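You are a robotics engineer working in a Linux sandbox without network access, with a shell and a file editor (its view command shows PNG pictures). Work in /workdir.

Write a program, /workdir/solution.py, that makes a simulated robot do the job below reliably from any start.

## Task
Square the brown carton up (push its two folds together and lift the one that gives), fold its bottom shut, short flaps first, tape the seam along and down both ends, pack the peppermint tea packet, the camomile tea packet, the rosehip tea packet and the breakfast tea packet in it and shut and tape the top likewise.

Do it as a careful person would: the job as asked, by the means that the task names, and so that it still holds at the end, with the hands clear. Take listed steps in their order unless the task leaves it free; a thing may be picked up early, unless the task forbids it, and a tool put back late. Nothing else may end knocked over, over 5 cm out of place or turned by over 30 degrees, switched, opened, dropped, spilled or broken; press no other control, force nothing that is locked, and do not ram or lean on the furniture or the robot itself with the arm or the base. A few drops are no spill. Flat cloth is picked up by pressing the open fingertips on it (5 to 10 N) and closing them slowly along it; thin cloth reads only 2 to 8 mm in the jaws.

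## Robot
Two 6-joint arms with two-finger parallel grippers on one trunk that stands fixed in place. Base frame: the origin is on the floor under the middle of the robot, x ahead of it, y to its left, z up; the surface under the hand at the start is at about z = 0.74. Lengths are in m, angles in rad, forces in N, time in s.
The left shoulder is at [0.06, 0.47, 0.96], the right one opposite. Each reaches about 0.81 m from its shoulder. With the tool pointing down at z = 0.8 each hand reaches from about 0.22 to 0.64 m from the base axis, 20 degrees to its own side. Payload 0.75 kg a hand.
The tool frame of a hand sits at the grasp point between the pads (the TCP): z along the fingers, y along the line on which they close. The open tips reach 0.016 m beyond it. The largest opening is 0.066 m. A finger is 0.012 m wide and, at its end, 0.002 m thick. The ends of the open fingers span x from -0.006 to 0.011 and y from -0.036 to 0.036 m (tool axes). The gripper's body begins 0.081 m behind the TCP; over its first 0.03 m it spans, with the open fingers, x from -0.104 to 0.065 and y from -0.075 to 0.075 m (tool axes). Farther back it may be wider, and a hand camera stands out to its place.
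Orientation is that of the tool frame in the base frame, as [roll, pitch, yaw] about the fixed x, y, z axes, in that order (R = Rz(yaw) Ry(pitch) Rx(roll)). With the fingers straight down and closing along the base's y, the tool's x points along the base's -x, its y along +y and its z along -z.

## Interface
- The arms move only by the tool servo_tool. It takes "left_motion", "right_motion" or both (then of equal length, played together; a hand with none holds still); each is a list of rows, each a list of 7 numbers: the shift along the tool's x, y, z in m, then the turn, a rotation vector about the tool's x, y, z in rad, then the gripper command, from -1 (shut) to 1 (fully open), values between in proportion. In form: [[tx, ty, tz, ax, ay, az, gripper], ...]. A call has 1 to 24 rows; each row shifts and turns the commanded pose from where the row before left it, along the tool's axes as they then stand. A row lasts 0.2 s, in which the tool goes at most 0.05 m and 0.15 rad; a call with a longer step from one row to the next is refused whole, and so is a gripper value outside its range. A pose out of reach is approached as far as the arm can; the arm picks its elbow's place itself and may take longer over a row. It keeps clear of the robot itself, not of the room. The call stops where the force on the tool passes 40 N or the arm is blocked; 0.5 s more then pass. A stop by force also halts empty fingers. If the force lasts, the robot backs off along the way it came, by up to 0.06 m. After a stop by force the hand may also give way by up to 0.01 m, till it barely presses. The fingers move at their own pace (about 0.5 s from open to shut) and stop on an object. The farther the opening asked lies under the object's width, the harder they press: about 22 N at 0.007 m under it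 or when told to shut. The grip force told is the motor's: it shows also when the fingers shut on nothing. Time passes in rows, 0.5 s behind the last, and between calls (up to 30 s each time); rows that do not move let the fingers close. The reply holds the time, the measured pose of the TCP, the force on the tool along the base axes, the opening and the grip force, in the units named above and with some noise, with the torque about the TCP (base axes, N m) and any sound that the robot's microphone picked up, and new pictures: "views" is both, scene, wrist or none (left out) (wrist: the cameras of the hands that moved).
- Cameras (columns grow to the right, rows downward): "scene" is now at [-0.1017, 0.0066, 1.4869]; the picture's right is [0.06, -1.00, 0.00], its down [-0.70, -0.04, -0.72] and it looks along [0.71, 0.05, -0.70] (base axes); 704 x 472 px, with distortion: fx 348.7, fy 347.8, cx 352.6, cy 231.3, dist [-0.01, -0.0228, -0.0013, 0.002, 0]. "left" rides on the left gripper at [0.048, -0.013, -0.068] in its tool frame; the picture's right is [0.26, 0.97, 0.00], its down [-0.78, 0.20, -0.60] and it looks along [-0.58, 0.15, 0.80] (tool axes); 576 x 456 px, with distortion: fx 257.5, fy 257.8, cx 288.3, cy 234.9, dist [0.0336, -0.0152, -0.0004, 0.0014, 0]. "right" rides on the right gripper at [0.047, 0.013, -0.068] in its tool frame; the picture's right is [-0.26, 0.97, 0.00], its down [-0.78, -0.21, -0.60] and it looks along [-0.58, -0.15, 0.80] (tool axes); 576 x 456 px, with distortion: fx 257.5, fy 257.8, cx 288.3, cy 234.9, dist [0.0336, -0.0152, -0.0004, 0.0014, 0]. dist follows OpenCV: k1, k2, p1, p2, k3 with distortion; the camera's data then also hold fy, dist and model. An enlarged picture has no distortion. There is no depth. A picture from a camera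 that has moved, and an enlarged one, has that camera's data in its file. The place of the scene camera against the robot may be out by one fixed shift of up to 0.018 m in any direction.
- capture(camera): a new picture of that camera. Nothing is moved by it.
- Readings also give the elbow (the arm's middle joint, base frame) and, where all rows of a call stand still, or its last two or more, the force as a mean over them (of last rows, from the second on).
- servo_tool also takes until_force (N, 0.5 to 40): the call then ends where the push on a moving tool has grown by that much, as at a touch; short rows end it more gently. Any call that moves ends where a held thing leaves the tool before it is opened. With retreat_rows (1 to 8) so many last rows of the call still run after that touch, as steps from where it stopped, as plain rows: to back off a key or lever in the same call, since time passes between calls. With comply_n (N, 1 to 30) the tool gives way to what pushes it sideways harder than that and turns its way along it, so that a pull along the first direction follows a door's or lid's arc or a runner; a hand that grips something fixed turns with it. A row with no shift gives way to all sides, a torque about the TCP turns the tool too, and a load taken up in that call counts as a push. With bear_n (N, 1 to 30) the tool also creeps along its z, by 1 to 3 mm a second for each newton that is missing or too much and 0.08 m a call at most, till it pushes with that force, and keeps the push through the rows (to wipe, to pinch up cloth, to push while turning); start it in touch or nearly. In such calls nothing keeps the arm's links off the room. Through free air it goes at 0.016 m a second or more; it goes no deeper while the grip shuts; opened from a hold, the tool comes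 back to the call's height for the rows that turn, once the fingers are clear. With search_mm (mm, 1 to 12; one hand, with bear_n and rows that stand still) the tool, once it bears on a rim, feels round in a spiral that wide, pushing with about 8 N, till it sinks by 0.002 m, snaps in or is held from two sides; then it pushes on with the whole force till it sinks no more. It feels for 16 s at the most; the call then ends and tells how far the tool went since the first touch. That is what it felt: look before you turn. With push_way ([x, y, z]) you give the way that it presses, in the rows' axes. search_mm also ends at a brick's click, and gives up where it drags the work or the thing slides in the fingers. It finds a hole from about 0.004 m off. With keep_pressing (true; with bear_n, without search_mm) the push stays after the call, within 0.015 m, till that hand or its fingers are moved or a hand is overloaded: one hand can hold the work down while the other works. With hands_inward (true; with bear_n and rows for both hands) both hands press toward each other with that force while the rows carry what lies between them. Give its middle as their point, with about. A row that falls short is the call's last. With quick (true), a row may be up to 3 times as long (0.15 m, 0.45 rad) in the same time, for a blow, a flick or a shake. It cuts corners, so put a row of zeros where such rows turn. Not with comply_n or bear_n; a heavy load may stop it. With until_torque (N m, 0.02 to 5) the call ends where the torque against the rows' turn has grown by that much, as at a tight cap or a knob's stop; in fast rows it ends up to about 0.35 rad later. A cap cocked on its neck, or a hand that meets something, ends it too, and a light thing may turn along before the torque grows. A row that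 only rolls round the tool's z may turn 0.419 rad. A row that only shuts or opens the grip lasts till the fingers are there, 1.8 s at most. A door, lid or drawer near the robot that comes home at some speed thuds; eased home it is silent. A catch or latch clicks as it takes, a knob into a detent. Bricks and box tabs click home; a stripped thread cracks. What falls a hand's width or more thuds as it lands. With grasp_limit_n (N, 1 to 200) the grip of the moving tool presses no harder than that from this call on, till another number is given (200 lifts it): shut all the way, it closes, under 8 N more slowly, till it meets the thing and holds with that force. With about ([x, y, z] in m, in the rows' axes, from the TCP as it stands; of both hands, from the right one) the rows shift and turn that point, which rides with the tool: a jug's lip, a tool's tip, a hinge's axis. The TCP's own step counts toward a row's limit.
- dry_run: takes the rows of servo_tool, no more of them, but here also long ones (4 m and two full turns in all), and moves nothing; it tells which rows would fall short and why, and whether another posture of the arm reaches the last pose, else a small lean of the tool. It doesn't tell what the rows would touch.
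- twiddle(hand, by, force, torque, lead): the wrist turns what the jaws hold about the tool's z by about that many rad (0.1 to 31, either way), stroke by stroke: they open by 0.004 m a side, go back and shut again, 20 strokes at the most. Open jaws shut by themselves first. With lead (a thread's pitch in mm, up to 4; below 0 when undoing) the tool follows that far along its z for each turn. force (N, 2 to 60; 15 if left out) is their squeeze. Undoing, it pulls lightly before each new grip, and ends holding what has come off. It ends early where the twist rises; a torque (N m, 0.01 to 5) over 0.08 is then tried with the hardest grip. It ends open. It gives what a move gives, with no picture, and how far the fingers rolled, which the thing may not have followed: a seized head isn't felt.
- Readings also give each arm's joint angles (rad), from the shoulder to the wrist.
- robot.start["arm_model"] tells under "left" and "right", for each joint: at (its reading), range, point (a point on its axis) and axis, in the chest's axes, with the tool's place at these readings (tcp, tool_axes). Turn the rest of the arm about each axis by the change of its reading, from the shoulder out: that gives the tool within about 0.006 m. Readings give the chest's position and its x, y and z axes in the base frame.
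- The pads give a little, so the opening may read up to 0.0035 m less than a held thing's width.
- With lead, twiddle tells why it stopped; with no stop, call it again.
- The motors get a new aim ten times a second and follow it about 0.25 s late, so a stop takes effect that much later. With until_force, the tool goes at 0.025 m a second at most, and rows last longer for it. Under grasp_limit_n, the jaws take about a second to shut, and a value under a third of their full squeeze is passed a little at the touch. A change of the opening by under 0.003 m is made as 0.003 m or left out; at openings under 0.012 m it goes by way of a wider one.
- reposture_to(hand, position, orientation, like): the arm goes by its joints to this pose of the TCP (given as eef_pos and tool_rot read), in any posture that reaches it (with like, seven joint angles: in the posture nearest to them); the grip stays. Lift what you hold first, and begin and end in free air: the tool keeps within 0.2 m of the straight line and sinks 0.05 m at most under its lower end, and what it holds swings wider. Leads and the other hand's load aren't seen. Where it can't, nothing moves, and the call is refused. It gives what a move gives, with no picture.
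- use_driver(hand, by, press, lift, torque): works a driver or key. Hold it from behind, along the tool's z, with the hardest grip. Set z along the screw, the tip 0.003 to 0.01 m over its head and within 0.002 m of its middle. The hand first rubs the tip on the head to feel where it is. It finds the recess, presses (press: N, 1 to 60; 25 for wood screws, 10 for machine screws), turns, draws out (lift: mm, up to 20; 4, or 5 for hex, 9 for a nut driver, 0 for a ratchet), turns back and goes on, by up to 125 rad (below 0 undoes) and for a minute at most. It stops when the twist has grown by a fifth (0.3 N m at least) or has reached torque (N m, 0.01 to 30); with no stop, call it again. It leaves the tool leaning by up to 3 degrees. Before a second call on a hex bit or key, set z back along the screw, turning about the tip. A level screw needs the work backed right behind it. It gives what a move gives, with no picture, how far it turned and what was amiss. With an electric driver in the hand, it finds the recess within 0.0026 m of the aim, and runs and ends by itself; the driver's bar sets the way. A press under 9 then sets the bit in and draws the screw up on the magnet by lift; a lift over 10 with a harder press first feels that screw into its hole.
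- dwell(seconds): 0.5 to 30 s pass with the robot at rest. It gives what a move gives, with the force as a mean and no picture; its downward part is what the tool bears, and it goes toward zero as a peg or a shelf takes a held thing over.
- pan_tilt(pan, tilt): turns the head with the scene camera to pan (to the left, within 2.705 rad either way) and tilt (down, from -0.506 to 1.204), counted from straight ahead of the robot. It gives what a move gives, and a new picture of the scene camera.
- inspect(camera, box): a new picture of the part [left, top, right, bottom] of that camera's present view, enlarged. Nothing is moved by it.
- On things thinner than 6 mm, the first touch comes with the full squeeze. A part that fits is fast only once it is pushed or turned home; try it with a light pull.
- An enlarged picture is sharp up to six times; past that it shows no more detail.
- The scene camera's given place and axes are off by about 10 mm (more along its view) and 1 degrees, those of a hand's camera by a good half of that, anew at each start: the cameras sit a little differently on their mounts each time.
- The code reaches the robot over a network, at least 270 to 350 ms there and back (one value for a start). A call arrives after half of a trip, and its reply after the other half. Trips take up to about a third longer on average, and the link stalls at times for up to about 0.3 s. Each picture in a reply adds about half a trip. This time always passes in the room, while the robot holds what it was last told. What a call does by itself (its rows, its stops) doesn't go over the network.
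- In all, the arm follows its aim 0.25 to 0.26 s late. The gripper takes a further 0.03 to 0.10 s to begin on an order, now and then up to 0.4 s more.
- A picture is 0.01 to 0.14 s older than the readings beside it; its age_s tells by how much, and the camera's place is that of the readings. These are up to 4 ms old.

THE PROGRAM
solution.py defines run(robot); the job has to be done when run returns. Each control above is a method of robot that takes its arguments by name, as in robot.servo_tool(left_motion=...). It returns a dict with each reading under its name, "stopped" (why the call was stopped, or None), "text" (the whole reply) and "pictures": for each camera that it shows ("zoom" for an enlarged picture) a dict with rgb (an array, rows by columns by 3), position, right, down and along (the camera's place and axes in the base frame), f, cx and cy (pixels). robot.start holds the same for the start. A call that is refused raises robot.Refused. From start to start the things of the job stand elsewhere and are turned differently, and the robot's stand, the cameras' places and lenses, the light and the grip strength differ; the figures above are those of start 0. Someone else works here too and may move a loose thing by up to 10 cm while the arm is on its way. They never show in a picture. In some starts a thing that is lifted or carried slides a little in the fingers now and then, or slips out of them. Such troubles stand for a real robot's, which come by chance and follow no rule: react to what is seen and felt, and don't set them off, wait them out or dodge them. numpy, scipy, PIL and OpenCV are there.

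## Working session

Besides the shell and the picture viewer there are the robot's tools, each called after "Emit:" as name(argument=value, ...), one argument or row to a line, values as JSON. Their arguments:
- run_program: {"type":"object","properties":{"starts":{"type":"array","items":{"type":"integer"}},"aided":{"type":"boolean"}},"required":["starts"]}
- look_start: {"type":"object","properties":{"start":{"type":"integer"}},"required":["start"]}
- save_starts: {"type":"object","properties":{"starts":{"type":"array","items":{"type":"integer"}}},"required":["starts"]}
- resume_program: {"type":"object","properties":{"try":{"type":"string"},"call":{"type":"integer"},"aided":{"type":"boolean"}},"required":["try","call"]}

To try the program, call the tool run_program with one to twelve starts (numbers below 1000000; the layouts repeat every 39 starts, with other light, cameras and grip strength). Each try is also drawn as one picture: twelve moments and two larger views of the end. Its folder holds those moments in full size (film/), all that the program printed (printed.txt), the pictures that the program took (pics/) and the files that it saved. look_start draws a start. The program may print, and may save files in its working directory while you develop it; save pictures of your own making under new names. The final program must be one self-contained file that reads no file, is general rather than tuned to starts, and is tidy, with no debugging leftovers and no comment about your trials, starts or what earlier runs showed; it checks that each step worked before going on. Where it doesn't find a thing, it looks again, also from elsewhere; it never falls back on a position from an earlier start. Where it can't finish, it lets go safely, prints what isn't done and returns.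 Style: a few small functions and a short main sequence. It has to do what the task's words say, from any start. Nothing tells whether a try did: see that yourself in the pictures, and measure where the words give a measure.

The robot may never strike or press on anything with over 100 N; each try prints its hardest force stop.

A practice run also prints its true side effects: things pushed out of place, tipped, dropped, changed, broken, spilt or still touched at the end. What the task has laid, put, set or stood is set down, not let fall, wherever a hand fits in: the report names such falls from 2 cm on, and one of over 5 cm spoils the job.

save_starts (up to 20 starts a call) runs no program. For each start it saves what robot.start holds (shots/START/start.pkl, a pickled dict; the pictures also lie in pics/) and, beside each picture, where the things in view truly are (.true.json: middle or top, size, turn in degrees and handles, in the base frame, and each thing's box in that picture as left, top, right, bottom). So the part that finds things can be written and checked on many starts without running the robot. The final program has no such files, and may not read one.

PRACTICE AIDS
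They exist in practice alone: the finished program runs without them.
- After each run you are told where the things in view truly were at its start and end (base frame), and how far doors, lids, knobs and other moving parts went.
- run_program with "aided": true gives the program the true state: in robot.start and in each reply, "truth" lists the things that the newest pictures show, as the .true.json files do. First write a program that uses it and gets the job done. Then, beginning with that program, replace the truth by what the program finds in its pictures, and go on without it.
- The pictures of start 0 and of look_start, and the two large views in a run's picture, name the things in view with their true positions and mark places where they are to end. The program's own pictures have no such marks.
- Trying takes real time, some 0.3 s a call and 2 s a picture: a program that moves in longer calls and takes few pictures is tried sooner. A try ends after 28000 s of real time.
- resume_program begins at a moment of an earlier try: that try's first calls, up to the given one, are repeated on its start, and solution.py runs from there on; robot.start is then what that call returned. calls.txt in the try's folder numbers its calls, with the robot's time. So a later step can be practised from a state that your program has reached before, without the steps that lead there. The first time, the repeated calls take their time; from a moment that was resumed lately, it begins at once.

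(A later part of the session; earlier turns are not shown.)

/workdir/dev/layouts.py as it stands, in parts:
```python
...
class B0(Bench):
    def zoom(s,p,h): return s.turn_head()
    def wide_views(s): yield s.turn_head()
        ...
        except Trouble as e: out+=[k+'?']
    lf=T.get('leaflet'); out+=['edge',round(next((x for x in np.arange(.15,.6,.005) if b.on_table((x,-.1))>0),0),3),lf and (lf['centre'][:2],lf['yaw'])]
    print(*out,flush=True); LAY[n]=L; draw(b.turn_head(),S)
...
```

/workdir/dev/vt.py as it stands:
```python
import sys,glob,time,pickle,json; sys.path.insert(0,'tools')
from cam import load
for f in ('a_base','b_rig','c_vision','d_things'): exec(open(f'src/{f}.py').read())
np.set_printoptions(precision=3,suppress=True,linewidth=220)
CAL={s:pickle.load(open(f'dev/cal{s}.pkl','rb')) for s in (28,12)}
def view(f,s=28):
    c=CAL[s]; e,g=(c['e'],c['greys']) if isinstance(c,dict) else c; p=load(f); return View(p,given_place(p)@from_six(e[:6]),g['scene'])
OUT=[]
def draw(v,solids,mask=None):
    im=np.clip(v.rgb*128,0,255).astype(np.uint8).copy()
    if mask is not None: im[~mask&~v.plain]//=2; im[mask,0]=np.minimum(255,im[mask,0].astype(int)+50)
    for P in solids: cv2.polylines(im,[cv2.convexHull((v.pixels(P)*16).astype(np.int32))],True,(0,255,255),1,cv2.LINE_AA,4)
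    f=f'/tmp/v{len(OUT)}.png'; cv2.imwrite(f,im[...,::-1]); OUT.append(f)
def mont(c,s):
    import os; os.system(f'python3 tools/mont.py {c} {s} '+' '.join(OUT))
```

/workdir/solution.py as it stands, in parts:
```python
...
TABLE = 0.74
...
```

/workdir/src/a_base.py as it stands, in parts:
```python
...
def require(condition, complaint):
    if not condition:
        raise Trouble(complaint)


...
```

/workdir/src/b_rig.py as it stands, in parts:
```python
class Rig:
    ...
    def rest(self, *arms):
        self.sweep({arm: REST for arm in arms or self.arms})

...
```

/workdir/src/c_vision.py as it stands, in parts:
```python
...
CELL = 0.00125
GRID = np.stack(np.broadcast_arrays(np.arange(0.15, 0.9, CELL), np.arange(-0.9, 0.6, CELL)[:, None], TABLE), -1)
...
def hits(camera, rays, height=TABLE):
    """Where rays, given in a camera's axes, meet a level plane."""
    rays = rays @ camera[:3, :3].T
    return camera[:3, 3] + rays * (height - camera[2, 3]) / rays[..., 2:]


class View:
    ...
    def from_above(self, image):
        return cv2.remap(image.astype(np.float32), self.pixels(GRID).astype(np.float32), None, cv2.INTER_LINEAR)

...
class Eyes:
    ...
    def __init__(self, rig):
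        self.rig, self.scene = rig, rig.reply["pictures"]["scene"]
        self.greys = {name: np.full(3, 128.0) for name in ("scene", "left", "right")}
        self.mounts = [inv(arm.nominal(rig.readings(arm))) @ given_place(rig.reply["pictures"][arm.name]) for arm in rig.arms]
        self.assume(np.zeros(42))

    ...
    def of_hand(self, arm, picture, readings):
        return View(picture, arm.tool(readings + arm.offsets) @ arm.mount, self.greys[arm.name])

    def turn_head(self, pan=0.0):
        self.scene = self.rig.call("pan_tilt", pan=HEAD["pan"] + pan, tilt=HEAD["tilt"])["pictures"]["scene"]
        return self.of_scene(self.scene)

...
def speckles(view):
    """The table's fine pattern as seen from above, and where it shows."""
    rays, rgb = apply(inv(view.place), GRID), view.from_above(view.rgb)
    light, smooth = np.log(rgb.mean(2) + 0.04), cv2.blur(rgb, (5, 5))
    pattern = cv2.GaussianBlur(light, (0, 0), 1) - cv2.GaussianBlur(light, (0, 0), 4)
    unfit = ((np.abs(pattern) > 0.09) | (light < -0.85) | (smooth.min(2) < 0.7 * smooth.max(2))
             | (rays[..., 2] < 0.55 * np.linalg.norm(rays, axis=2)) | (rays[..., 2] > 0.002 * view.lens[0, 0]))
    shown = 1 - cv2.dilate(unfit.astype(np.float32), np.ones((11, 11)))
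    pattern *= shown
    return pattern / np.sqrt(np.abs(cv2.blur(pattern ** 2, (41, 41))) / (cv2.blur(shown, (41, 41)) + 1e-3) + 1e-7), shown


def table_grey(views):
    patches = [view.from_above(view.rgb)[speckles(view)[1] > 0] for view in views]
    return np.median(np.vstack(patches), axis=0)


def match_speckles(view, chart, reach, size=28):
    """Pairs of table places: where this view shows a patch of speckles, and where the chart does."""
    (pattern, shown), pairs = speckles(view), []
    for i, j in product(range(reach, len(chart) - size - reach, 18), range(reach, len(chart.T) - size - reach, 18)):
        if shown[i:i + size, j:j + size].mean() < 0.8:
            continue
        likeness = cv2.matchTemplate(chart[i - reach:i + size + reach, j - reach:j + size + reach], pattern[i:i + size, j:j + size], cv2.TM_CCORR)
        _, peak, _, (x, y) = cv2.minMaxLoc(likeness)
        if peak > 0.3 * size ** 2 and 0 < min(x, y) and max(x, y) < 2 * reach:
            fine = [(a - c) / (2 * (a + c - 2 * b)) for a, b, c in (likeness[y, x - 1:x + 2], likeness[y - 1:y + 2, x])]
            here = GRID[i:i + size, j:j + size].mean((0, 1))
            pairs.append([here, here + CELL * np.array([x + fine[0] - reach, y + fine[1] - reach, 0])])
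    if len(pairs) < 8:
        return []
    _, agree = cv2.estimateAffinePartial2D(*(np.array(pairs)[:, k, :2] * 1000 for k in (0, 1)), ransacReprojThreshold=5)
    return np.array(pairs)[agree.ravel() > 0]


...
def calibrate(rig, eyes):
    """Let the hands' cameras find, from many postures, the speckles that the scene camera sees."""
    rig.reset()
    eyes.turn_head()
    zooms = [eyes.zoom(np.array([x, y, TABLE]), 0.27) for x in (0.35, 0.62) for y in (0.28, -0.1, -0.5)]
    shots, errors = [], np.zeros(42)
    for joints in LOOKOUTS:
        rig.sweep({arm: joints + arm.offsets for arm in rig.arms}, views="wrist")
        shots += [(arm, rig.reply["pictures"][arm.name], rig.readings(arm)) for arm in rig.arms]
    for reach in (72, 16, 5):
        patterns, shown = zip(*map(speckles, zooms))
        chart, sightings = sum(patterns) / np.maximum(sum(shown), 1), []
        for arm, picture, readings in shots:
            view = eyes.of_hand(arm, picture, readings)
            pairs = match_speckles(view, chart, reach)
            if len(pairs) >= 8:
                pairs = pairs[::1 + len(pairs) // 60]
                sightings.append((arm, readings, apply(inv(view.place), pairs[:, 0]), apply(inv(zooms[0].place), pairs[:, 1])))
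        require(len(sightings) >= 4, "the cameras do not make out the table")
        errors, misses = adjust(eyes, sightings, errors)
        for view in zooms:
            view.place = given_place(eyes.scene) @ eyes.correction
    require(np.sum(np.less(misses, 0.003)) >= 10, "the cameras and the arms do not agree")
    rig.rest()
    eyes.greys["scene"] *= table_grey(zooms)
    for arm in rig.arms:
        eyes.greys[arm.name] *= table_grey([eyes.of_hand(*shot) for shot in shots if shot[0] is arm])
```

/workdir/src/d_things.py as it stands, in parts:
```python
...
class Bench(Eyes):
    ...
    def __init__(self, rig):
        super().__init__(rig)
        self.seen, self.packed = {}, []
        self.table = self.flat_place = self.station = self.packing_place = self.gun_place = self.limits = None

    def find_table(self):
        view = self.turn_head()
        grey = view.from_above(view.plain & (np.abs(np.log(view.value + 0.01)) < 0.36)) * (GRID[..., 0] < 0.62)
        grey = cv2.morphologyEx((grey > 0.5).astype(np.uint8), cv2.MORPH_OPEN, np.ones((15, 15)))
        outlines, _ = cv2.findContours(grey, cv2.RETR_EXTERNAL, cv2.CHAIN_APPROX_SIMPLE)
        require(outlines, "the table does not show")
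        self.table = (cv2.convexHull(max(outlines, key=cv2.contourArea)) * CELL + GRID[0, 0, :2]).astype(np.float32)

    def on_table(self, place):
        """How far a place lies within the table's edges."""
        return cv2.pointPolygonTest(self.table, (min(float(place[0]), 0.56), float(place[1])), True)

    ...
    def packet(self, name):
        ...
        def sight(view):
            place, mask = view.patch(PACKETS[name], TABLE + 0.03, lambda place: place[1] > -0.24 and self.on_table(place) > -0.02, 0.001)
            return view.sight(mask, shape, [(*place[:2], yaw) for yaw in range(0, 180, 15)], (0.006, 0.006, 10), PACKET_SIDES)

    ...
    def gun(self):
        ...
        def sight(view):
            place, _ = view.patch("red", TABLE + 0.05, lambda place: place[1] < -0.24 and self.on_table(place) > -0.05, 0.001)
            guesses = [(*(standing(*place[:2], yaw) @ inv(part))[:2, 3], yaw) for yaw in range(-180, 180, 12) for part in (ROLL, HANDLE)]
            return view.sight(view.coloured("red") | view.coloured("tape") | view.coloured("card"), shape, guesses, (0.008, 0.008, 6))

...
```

View /tmp/m.png

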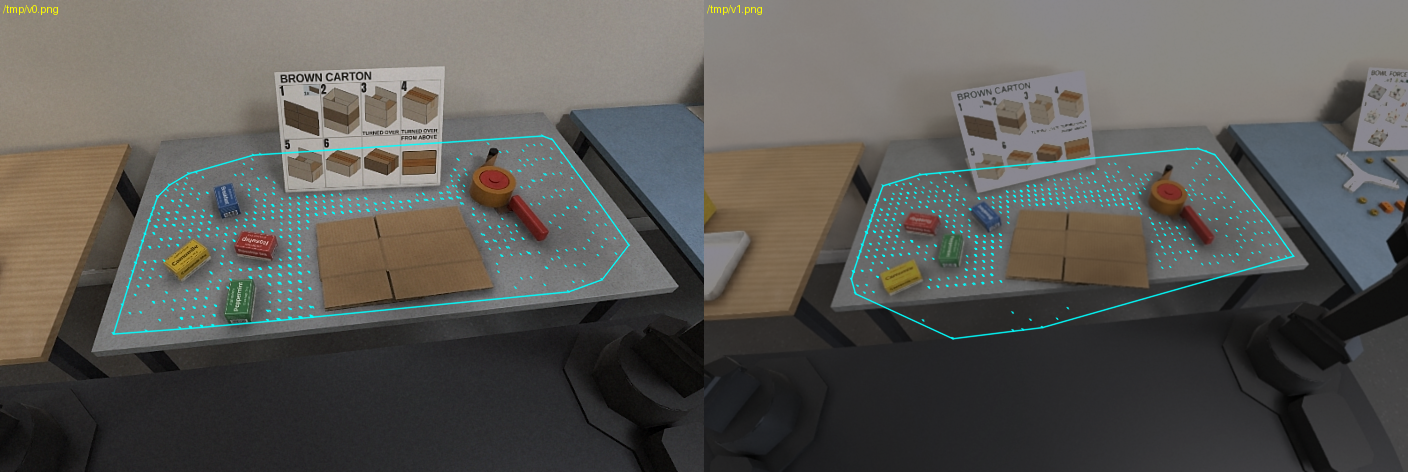

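```bash
cd /workdir && python3 - <<'E'
s=open('src/c_vision.py').read()
a=s.index("def table_grey"); b=s.index("def match_speckles")
s=s[:a]+'''def table_grey(views):
    central = (np.abs(GRID - (0.47, -0.15, TABLE)) < (0.12, 0.45, 1)).all(2)
    colours = np.vstack([view.from_above(view.rgb)[central][::7] for view in views])
    colours = colours[colours.min(1) > np.maximum(0.7 * colours.max(1), 0.35)]
    require(len(colours), "a camera does not show the table")
    return np.median(colours, axis=0)


'''+s[b:]
s=s.replace("(light < -0.85)","(light < -0.65)")
s=s.replace('''    eyes.turn_head()
    zooms =''','''    eyes.greys["scene"] *= table_grey([eyes.turn_head()])
    zooms =''')
s=s.replace('''    for reach in (72, 16, 5):''','''    for arm in rig.arms:
        eyes.greys[arm.name] *= table_grey([eyes.of_hand(*shot) for shot in shots if shot[0] is arm])
    for reach in (72, 16, 5):''')
a=s.index('''    rig.rest()
    eyes.greys["scene"] *=''')
s=s[:a]+'''    matched = np.vstack([hits(zooms[0].place, rays)[:, :2] for *_, rays in sightings]).astype(np.float32)
    eyes.table = cv2.convexHull(matched[(np.linalg.norm(matched - matched[:, None], axis=2) < 0.04).sum(1) > 4])
    rig.rest()


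'''
s=s.replace('''        self.rig, self.scene = rig, rig.reply["pictures"]["scene"]''','''        self.rig, self.scene, self.table = rig, rig.reply["pictures"]["scene"], None''')
s=s.replace('''the speckles that the scene camera sees."""''','''the speckles that the scene camera sees; these outline the table."""''')
open('src/c_vision.py','w').write(s)
s=open('src/d_things.py').read()
a=s.index("    def find_table"); b=s.index("    def on_table")
s=s[:a]+s[b:]
s=s.replace("self.table = self.flat_place","self.flat_place").replace("return cv2.pointPolygonTest(self.table, (min(float(place[0]), 0.56), float(place[1])), True)","return 0.025 + cv2.pointPolygonTest(self.table, (float(place[0]), float(place[1])), True)")
s=s.replace("self.on_table(place) > -0.02, 0.001","self.on_table(place) > -0.07, 0.001").replace("self.on_table(place) > -0.05","self.on_table(place) > -0.1")
open('src/d_things.py','w').write(s)
s=open('dev/layouts.py').read()
s=s.replace('''    def zoom(s''','''    def find_table(self):
        view = self.turn_head()
        grey = view.from_above(view.plain & (np.abs(np.log(view.value + 0.01)) < 0.3)) * (GRID[..., 0] < 0.6)
        grey = cv2.erode((grey > 0.5).astype(np.uint8), np.ones((41, 41)))
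        o, _ = cv2.findContours(grey, cv2.RETR_EXTERNAL, cv2.CHAIN_APPROX_SIMPLE)
        P=np.vstack([c for c in o if cv2.contourArea(c)>1500]); P=np.vstack([P,P[P[:,0,0]>330]+[100,0]]).astype(np.int32)
        self.table = (cv2.convexHull(P) * CELL + GRID[0, 0, :2]).astype(np.float32)
    def zoom(s''')
s=s.replace("lf and (lf['centre'][:2],lf['yaw'])","'left',round(next((y for y in np.arange(.7,0,-.005) if b.on_table((.4,y))>0),0),3),lf and (lf['centre'][:2],lf['yaw'])")
open('dev/layouts.py','w').write(s)
E
time python3 dev/layouts.py | sed 's/pep:.*bre:[^ ]* \(SIDE\)\?/\1/'
```

```text
0 bro:2,0,-0 2 red:[0.50,-0.52,3] edge 0.225 left 0.48 None
1 bro:7,-10,1 2 red:[0.40,-0.60,3] edge 0.225 left 0.375 ([0.7, -0.168], -89.0)
2 bro:3,-5,0 2 red:2,-3,-0 edge 0.225 left 0.38 ([0.709, -0.203], -93.0)
3 bro:[0.48,-0.07,-89] 2 red:[0.53,-0.49,10] edge 0.27 left 0.48 None
4 bro:-1,-1,-1 2 red:[0.39,-0.57,-16] edge 0.23 left 0.425 None
5 bro:7,-0,0 2 red:2,2,-0 edge 0.23 left 0.525 None
6 bro:4,3,-0 2 red:[0.48,-0.45,10] edge 0.23 left 0.525 None
7 bro:2,1,-0 2 red:[0.46,-0.52,-2] edge 0.225 left 0.43 None
8 bro:3,-3,0 2 red:[0.48,-0.65,12] edge 0.225 left 0.325 ([0.721, -0.218], -83.0)
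9 bro:3,-2,1 2 red:[0.40,-0.61,-7] edge 0.23 left 0.375 ([0.694, -0.126], -87.0)
10 bro:-8,-56,-89 62 red:[0.60,-0.49,19] edge 0.27 left 0.48 None
11 bro:4,-1,0 2 GUN? edge 0.23 left 0.48 None
12 bro:1,1,-0 2 red:[0.56,-0.46,10] edge 0.315 left 0.505 None
13 bro:-8,2,-1 2 red:-23,10,-2 pep:-16,3,-25 SIDE cam:1,2,-3 ros:1,2,-1 breakfast tea? edge 0.22 left 0.335 ([0.717, -0.232], -86.0)
14 bro:2,-4,-0 2 red:[0.58,-0.51,16] edge 0.225 left 0.48 None
15 bro:-4,0,-1 2 red:-5,6,-0 edge 0.225 left 0.375 ([0.643, -0.142], -82.0)
16 bro:-1,-1,1 2 red:[0.45,-0.49,-9] edge 0.225 left 0.48 ([0.71, -0.029], -88.0)
17 bro:4,-3,1 2 red:[0.44,-0.55,29] SIDE edge 0.23 left 0.375 ([0.687, -0.124], -75.0)
18 bro:3,-0,-0 2 red:[0.51,-0.61,4] edge 0.23 left 0.375 None
19 bro:4,-1,1 2 red:[0.49,-0.36,16] edge 0.23 left 0.525 None
20 bro:5,-1,1 2 red:9,-4,1 edge 0.23 left 0.525 ([0.689, -0.068], -97.0)
21 bro:1,1,0 2 red:[0.55,-0.47,-14] edge 0.27 left 0.48 None
22 bro:[0.26,-0.10,-90] 2 red:[0.33,-0.60,13] edge 0.22 left 0.43 ([0.655, -0.117], -88.0)
23 bro:4,-4,1 2 red:11,-3,1 edge 0.23 left 0.425 None
24 bro:4,-3,1 2 GUN? edge 0.225 left 0.43 ([0.68, -0.132], -79.0)
25 bro:[0.50,-0.18,-121] 2 red:[0.48,-0.54,8] edge 0.23 left 0.38 None
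26 bro:[0.49,-0.09,-108] 2 red:[0.52,-0.46,13] edge 0.32 left 0.425 None
27 bro:3,1,1 2 red:4,4,-0 edge 0.225 left 0.38 None
28 bro:2,-1,-0 2 red:[0.58,-0.47,10] edge 0.27 left 0.48 None
29 bro:1,0,-0 2 red:[0.55,-0.50,17] peppermint tea? cam:1,-0,0 ros:-1,2,0 bre:-1,1,1 edge 0.225 left 0.425 None
30 bro:1,1,-0 2 red:[0.41,-0.46,8] edge 0.225 left 0.525 ([0.694, -0.085], -84.0)
31 bro:2,3,-0 2 GUN? edge 0.23 left 0.53 ([0.745, 0.031], -96.0)
32 bro:4,-4,0 2 red:-144,323,39 edge 0.275 left 0.375 None
33 bro:1,-2,0 2 red:-106,341,62 edge 0.225 left 0.325 ([0.704, -0.148], -89.0)
34 bro:[0.32,-0.04,-83] 2 red:[0.55,-0.45,2] edge 0.23 left 0.605 None
35 bro:3,-1,0 2 red:[0.50,-0.61,34] SIDE edge 0.215 left 0.38 ([0.723, -0.152], -99.0)
36 bro:0,1,0 2 red:-2,5,-0 SIDE edge 0.225 left 0.275 ([0.717, -0.34], -102.0)
37 bro:1,2,1 2 red:[0.28,-0.29,63] peppermint tea? cam:1,1,1 ros:3,2,2 bre:2,-0,-5 edge 0.23 left 0.375 None
38 bro:-0,2,-0 2 red:[0.44,-0.59,9] SIDE edge 0.23 left 0.38 ([0.733, -0.133], -96.0)
real	2m18.520s
user	2m17.122s
sys	0m2.132s
```

```bash
cd /workdir && sed -i 's/view.coloured("red") | view.coloured("tape") | view.coloured("card"), shape/view.coloured("red") | view.coloured("tape"), shape/' src/d_things.py && python3 dev/layouts.py 10 11 13 17 24 29 31 32 37
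```

```text
10 bro:-8,-56,-89 62 red:[0.60,-0.49,18] pep:1,1,-1 cam:-3,0,-1 SIDE ros:-1,0,-1 bre:2,-0,0 edge 0.27 left 0.48 None
11 bro:4,-1,0 2 GUN? pep:-0,3,0 cam:1,1,0 ros:-2,1,-1 bre:5,1,-3 edge 0.23 left 0.48 None
13 bro:-8,2,-1 2 red:-23,9,-2 pep:-16,3,-25 SIDE cam:1,2,-3 ros:1,2,-1 breakfast tea? edge 0.22 left 0.335 ([0.717, -0.232], -86.0)
17 bro:4,-3,1 2 red:[0.44,-0.55,28] pep:-16,7,-36 SIDE cam:0,-0,1 ros:-3,-1,0 SIDE bre:-2,1,1 SIDE edge 0.23 left 0.375 ([0.687, -0.124], -75.0)
24 bro:4,-3,1 2 GUN? pep:-3,1,1 cam:-2,3,-1 ros:-3,2,0 bre:-0,2,1 edge 0.225 left 0.43 ([0.68, -0.132], -79.0)
29 bro:1,0,-0 2 red:[0.55,-0.50,17] peppermint tea? cam:1,-0,0 ros:-1,2,0 bre:-1,1,1 edge 0.225 left 0.425 None
31 bro:2,3,-0 2 GUN? pep:-2,1,3 SIDE cam:-3,1,1 ros:-2,1,-1 bre:1,4,0 edge 0.23 left 0.53 ([0.745, 0.031], -96.0)
32 bro:4,-4,0 2 red:2,0,1 pep:-1,1,1 cam:1,-1,1 ros:2,0,-1 bre:3,-0,-6 edge 0.275 left 0.375 None
37 bro:1,2,1 2 red:[0.53,-0.56,16] peppermint tea? cam:1,1,1 ros:3,2,2 bre:2,-0,-5 edge 0.23 left 0.375 None
```

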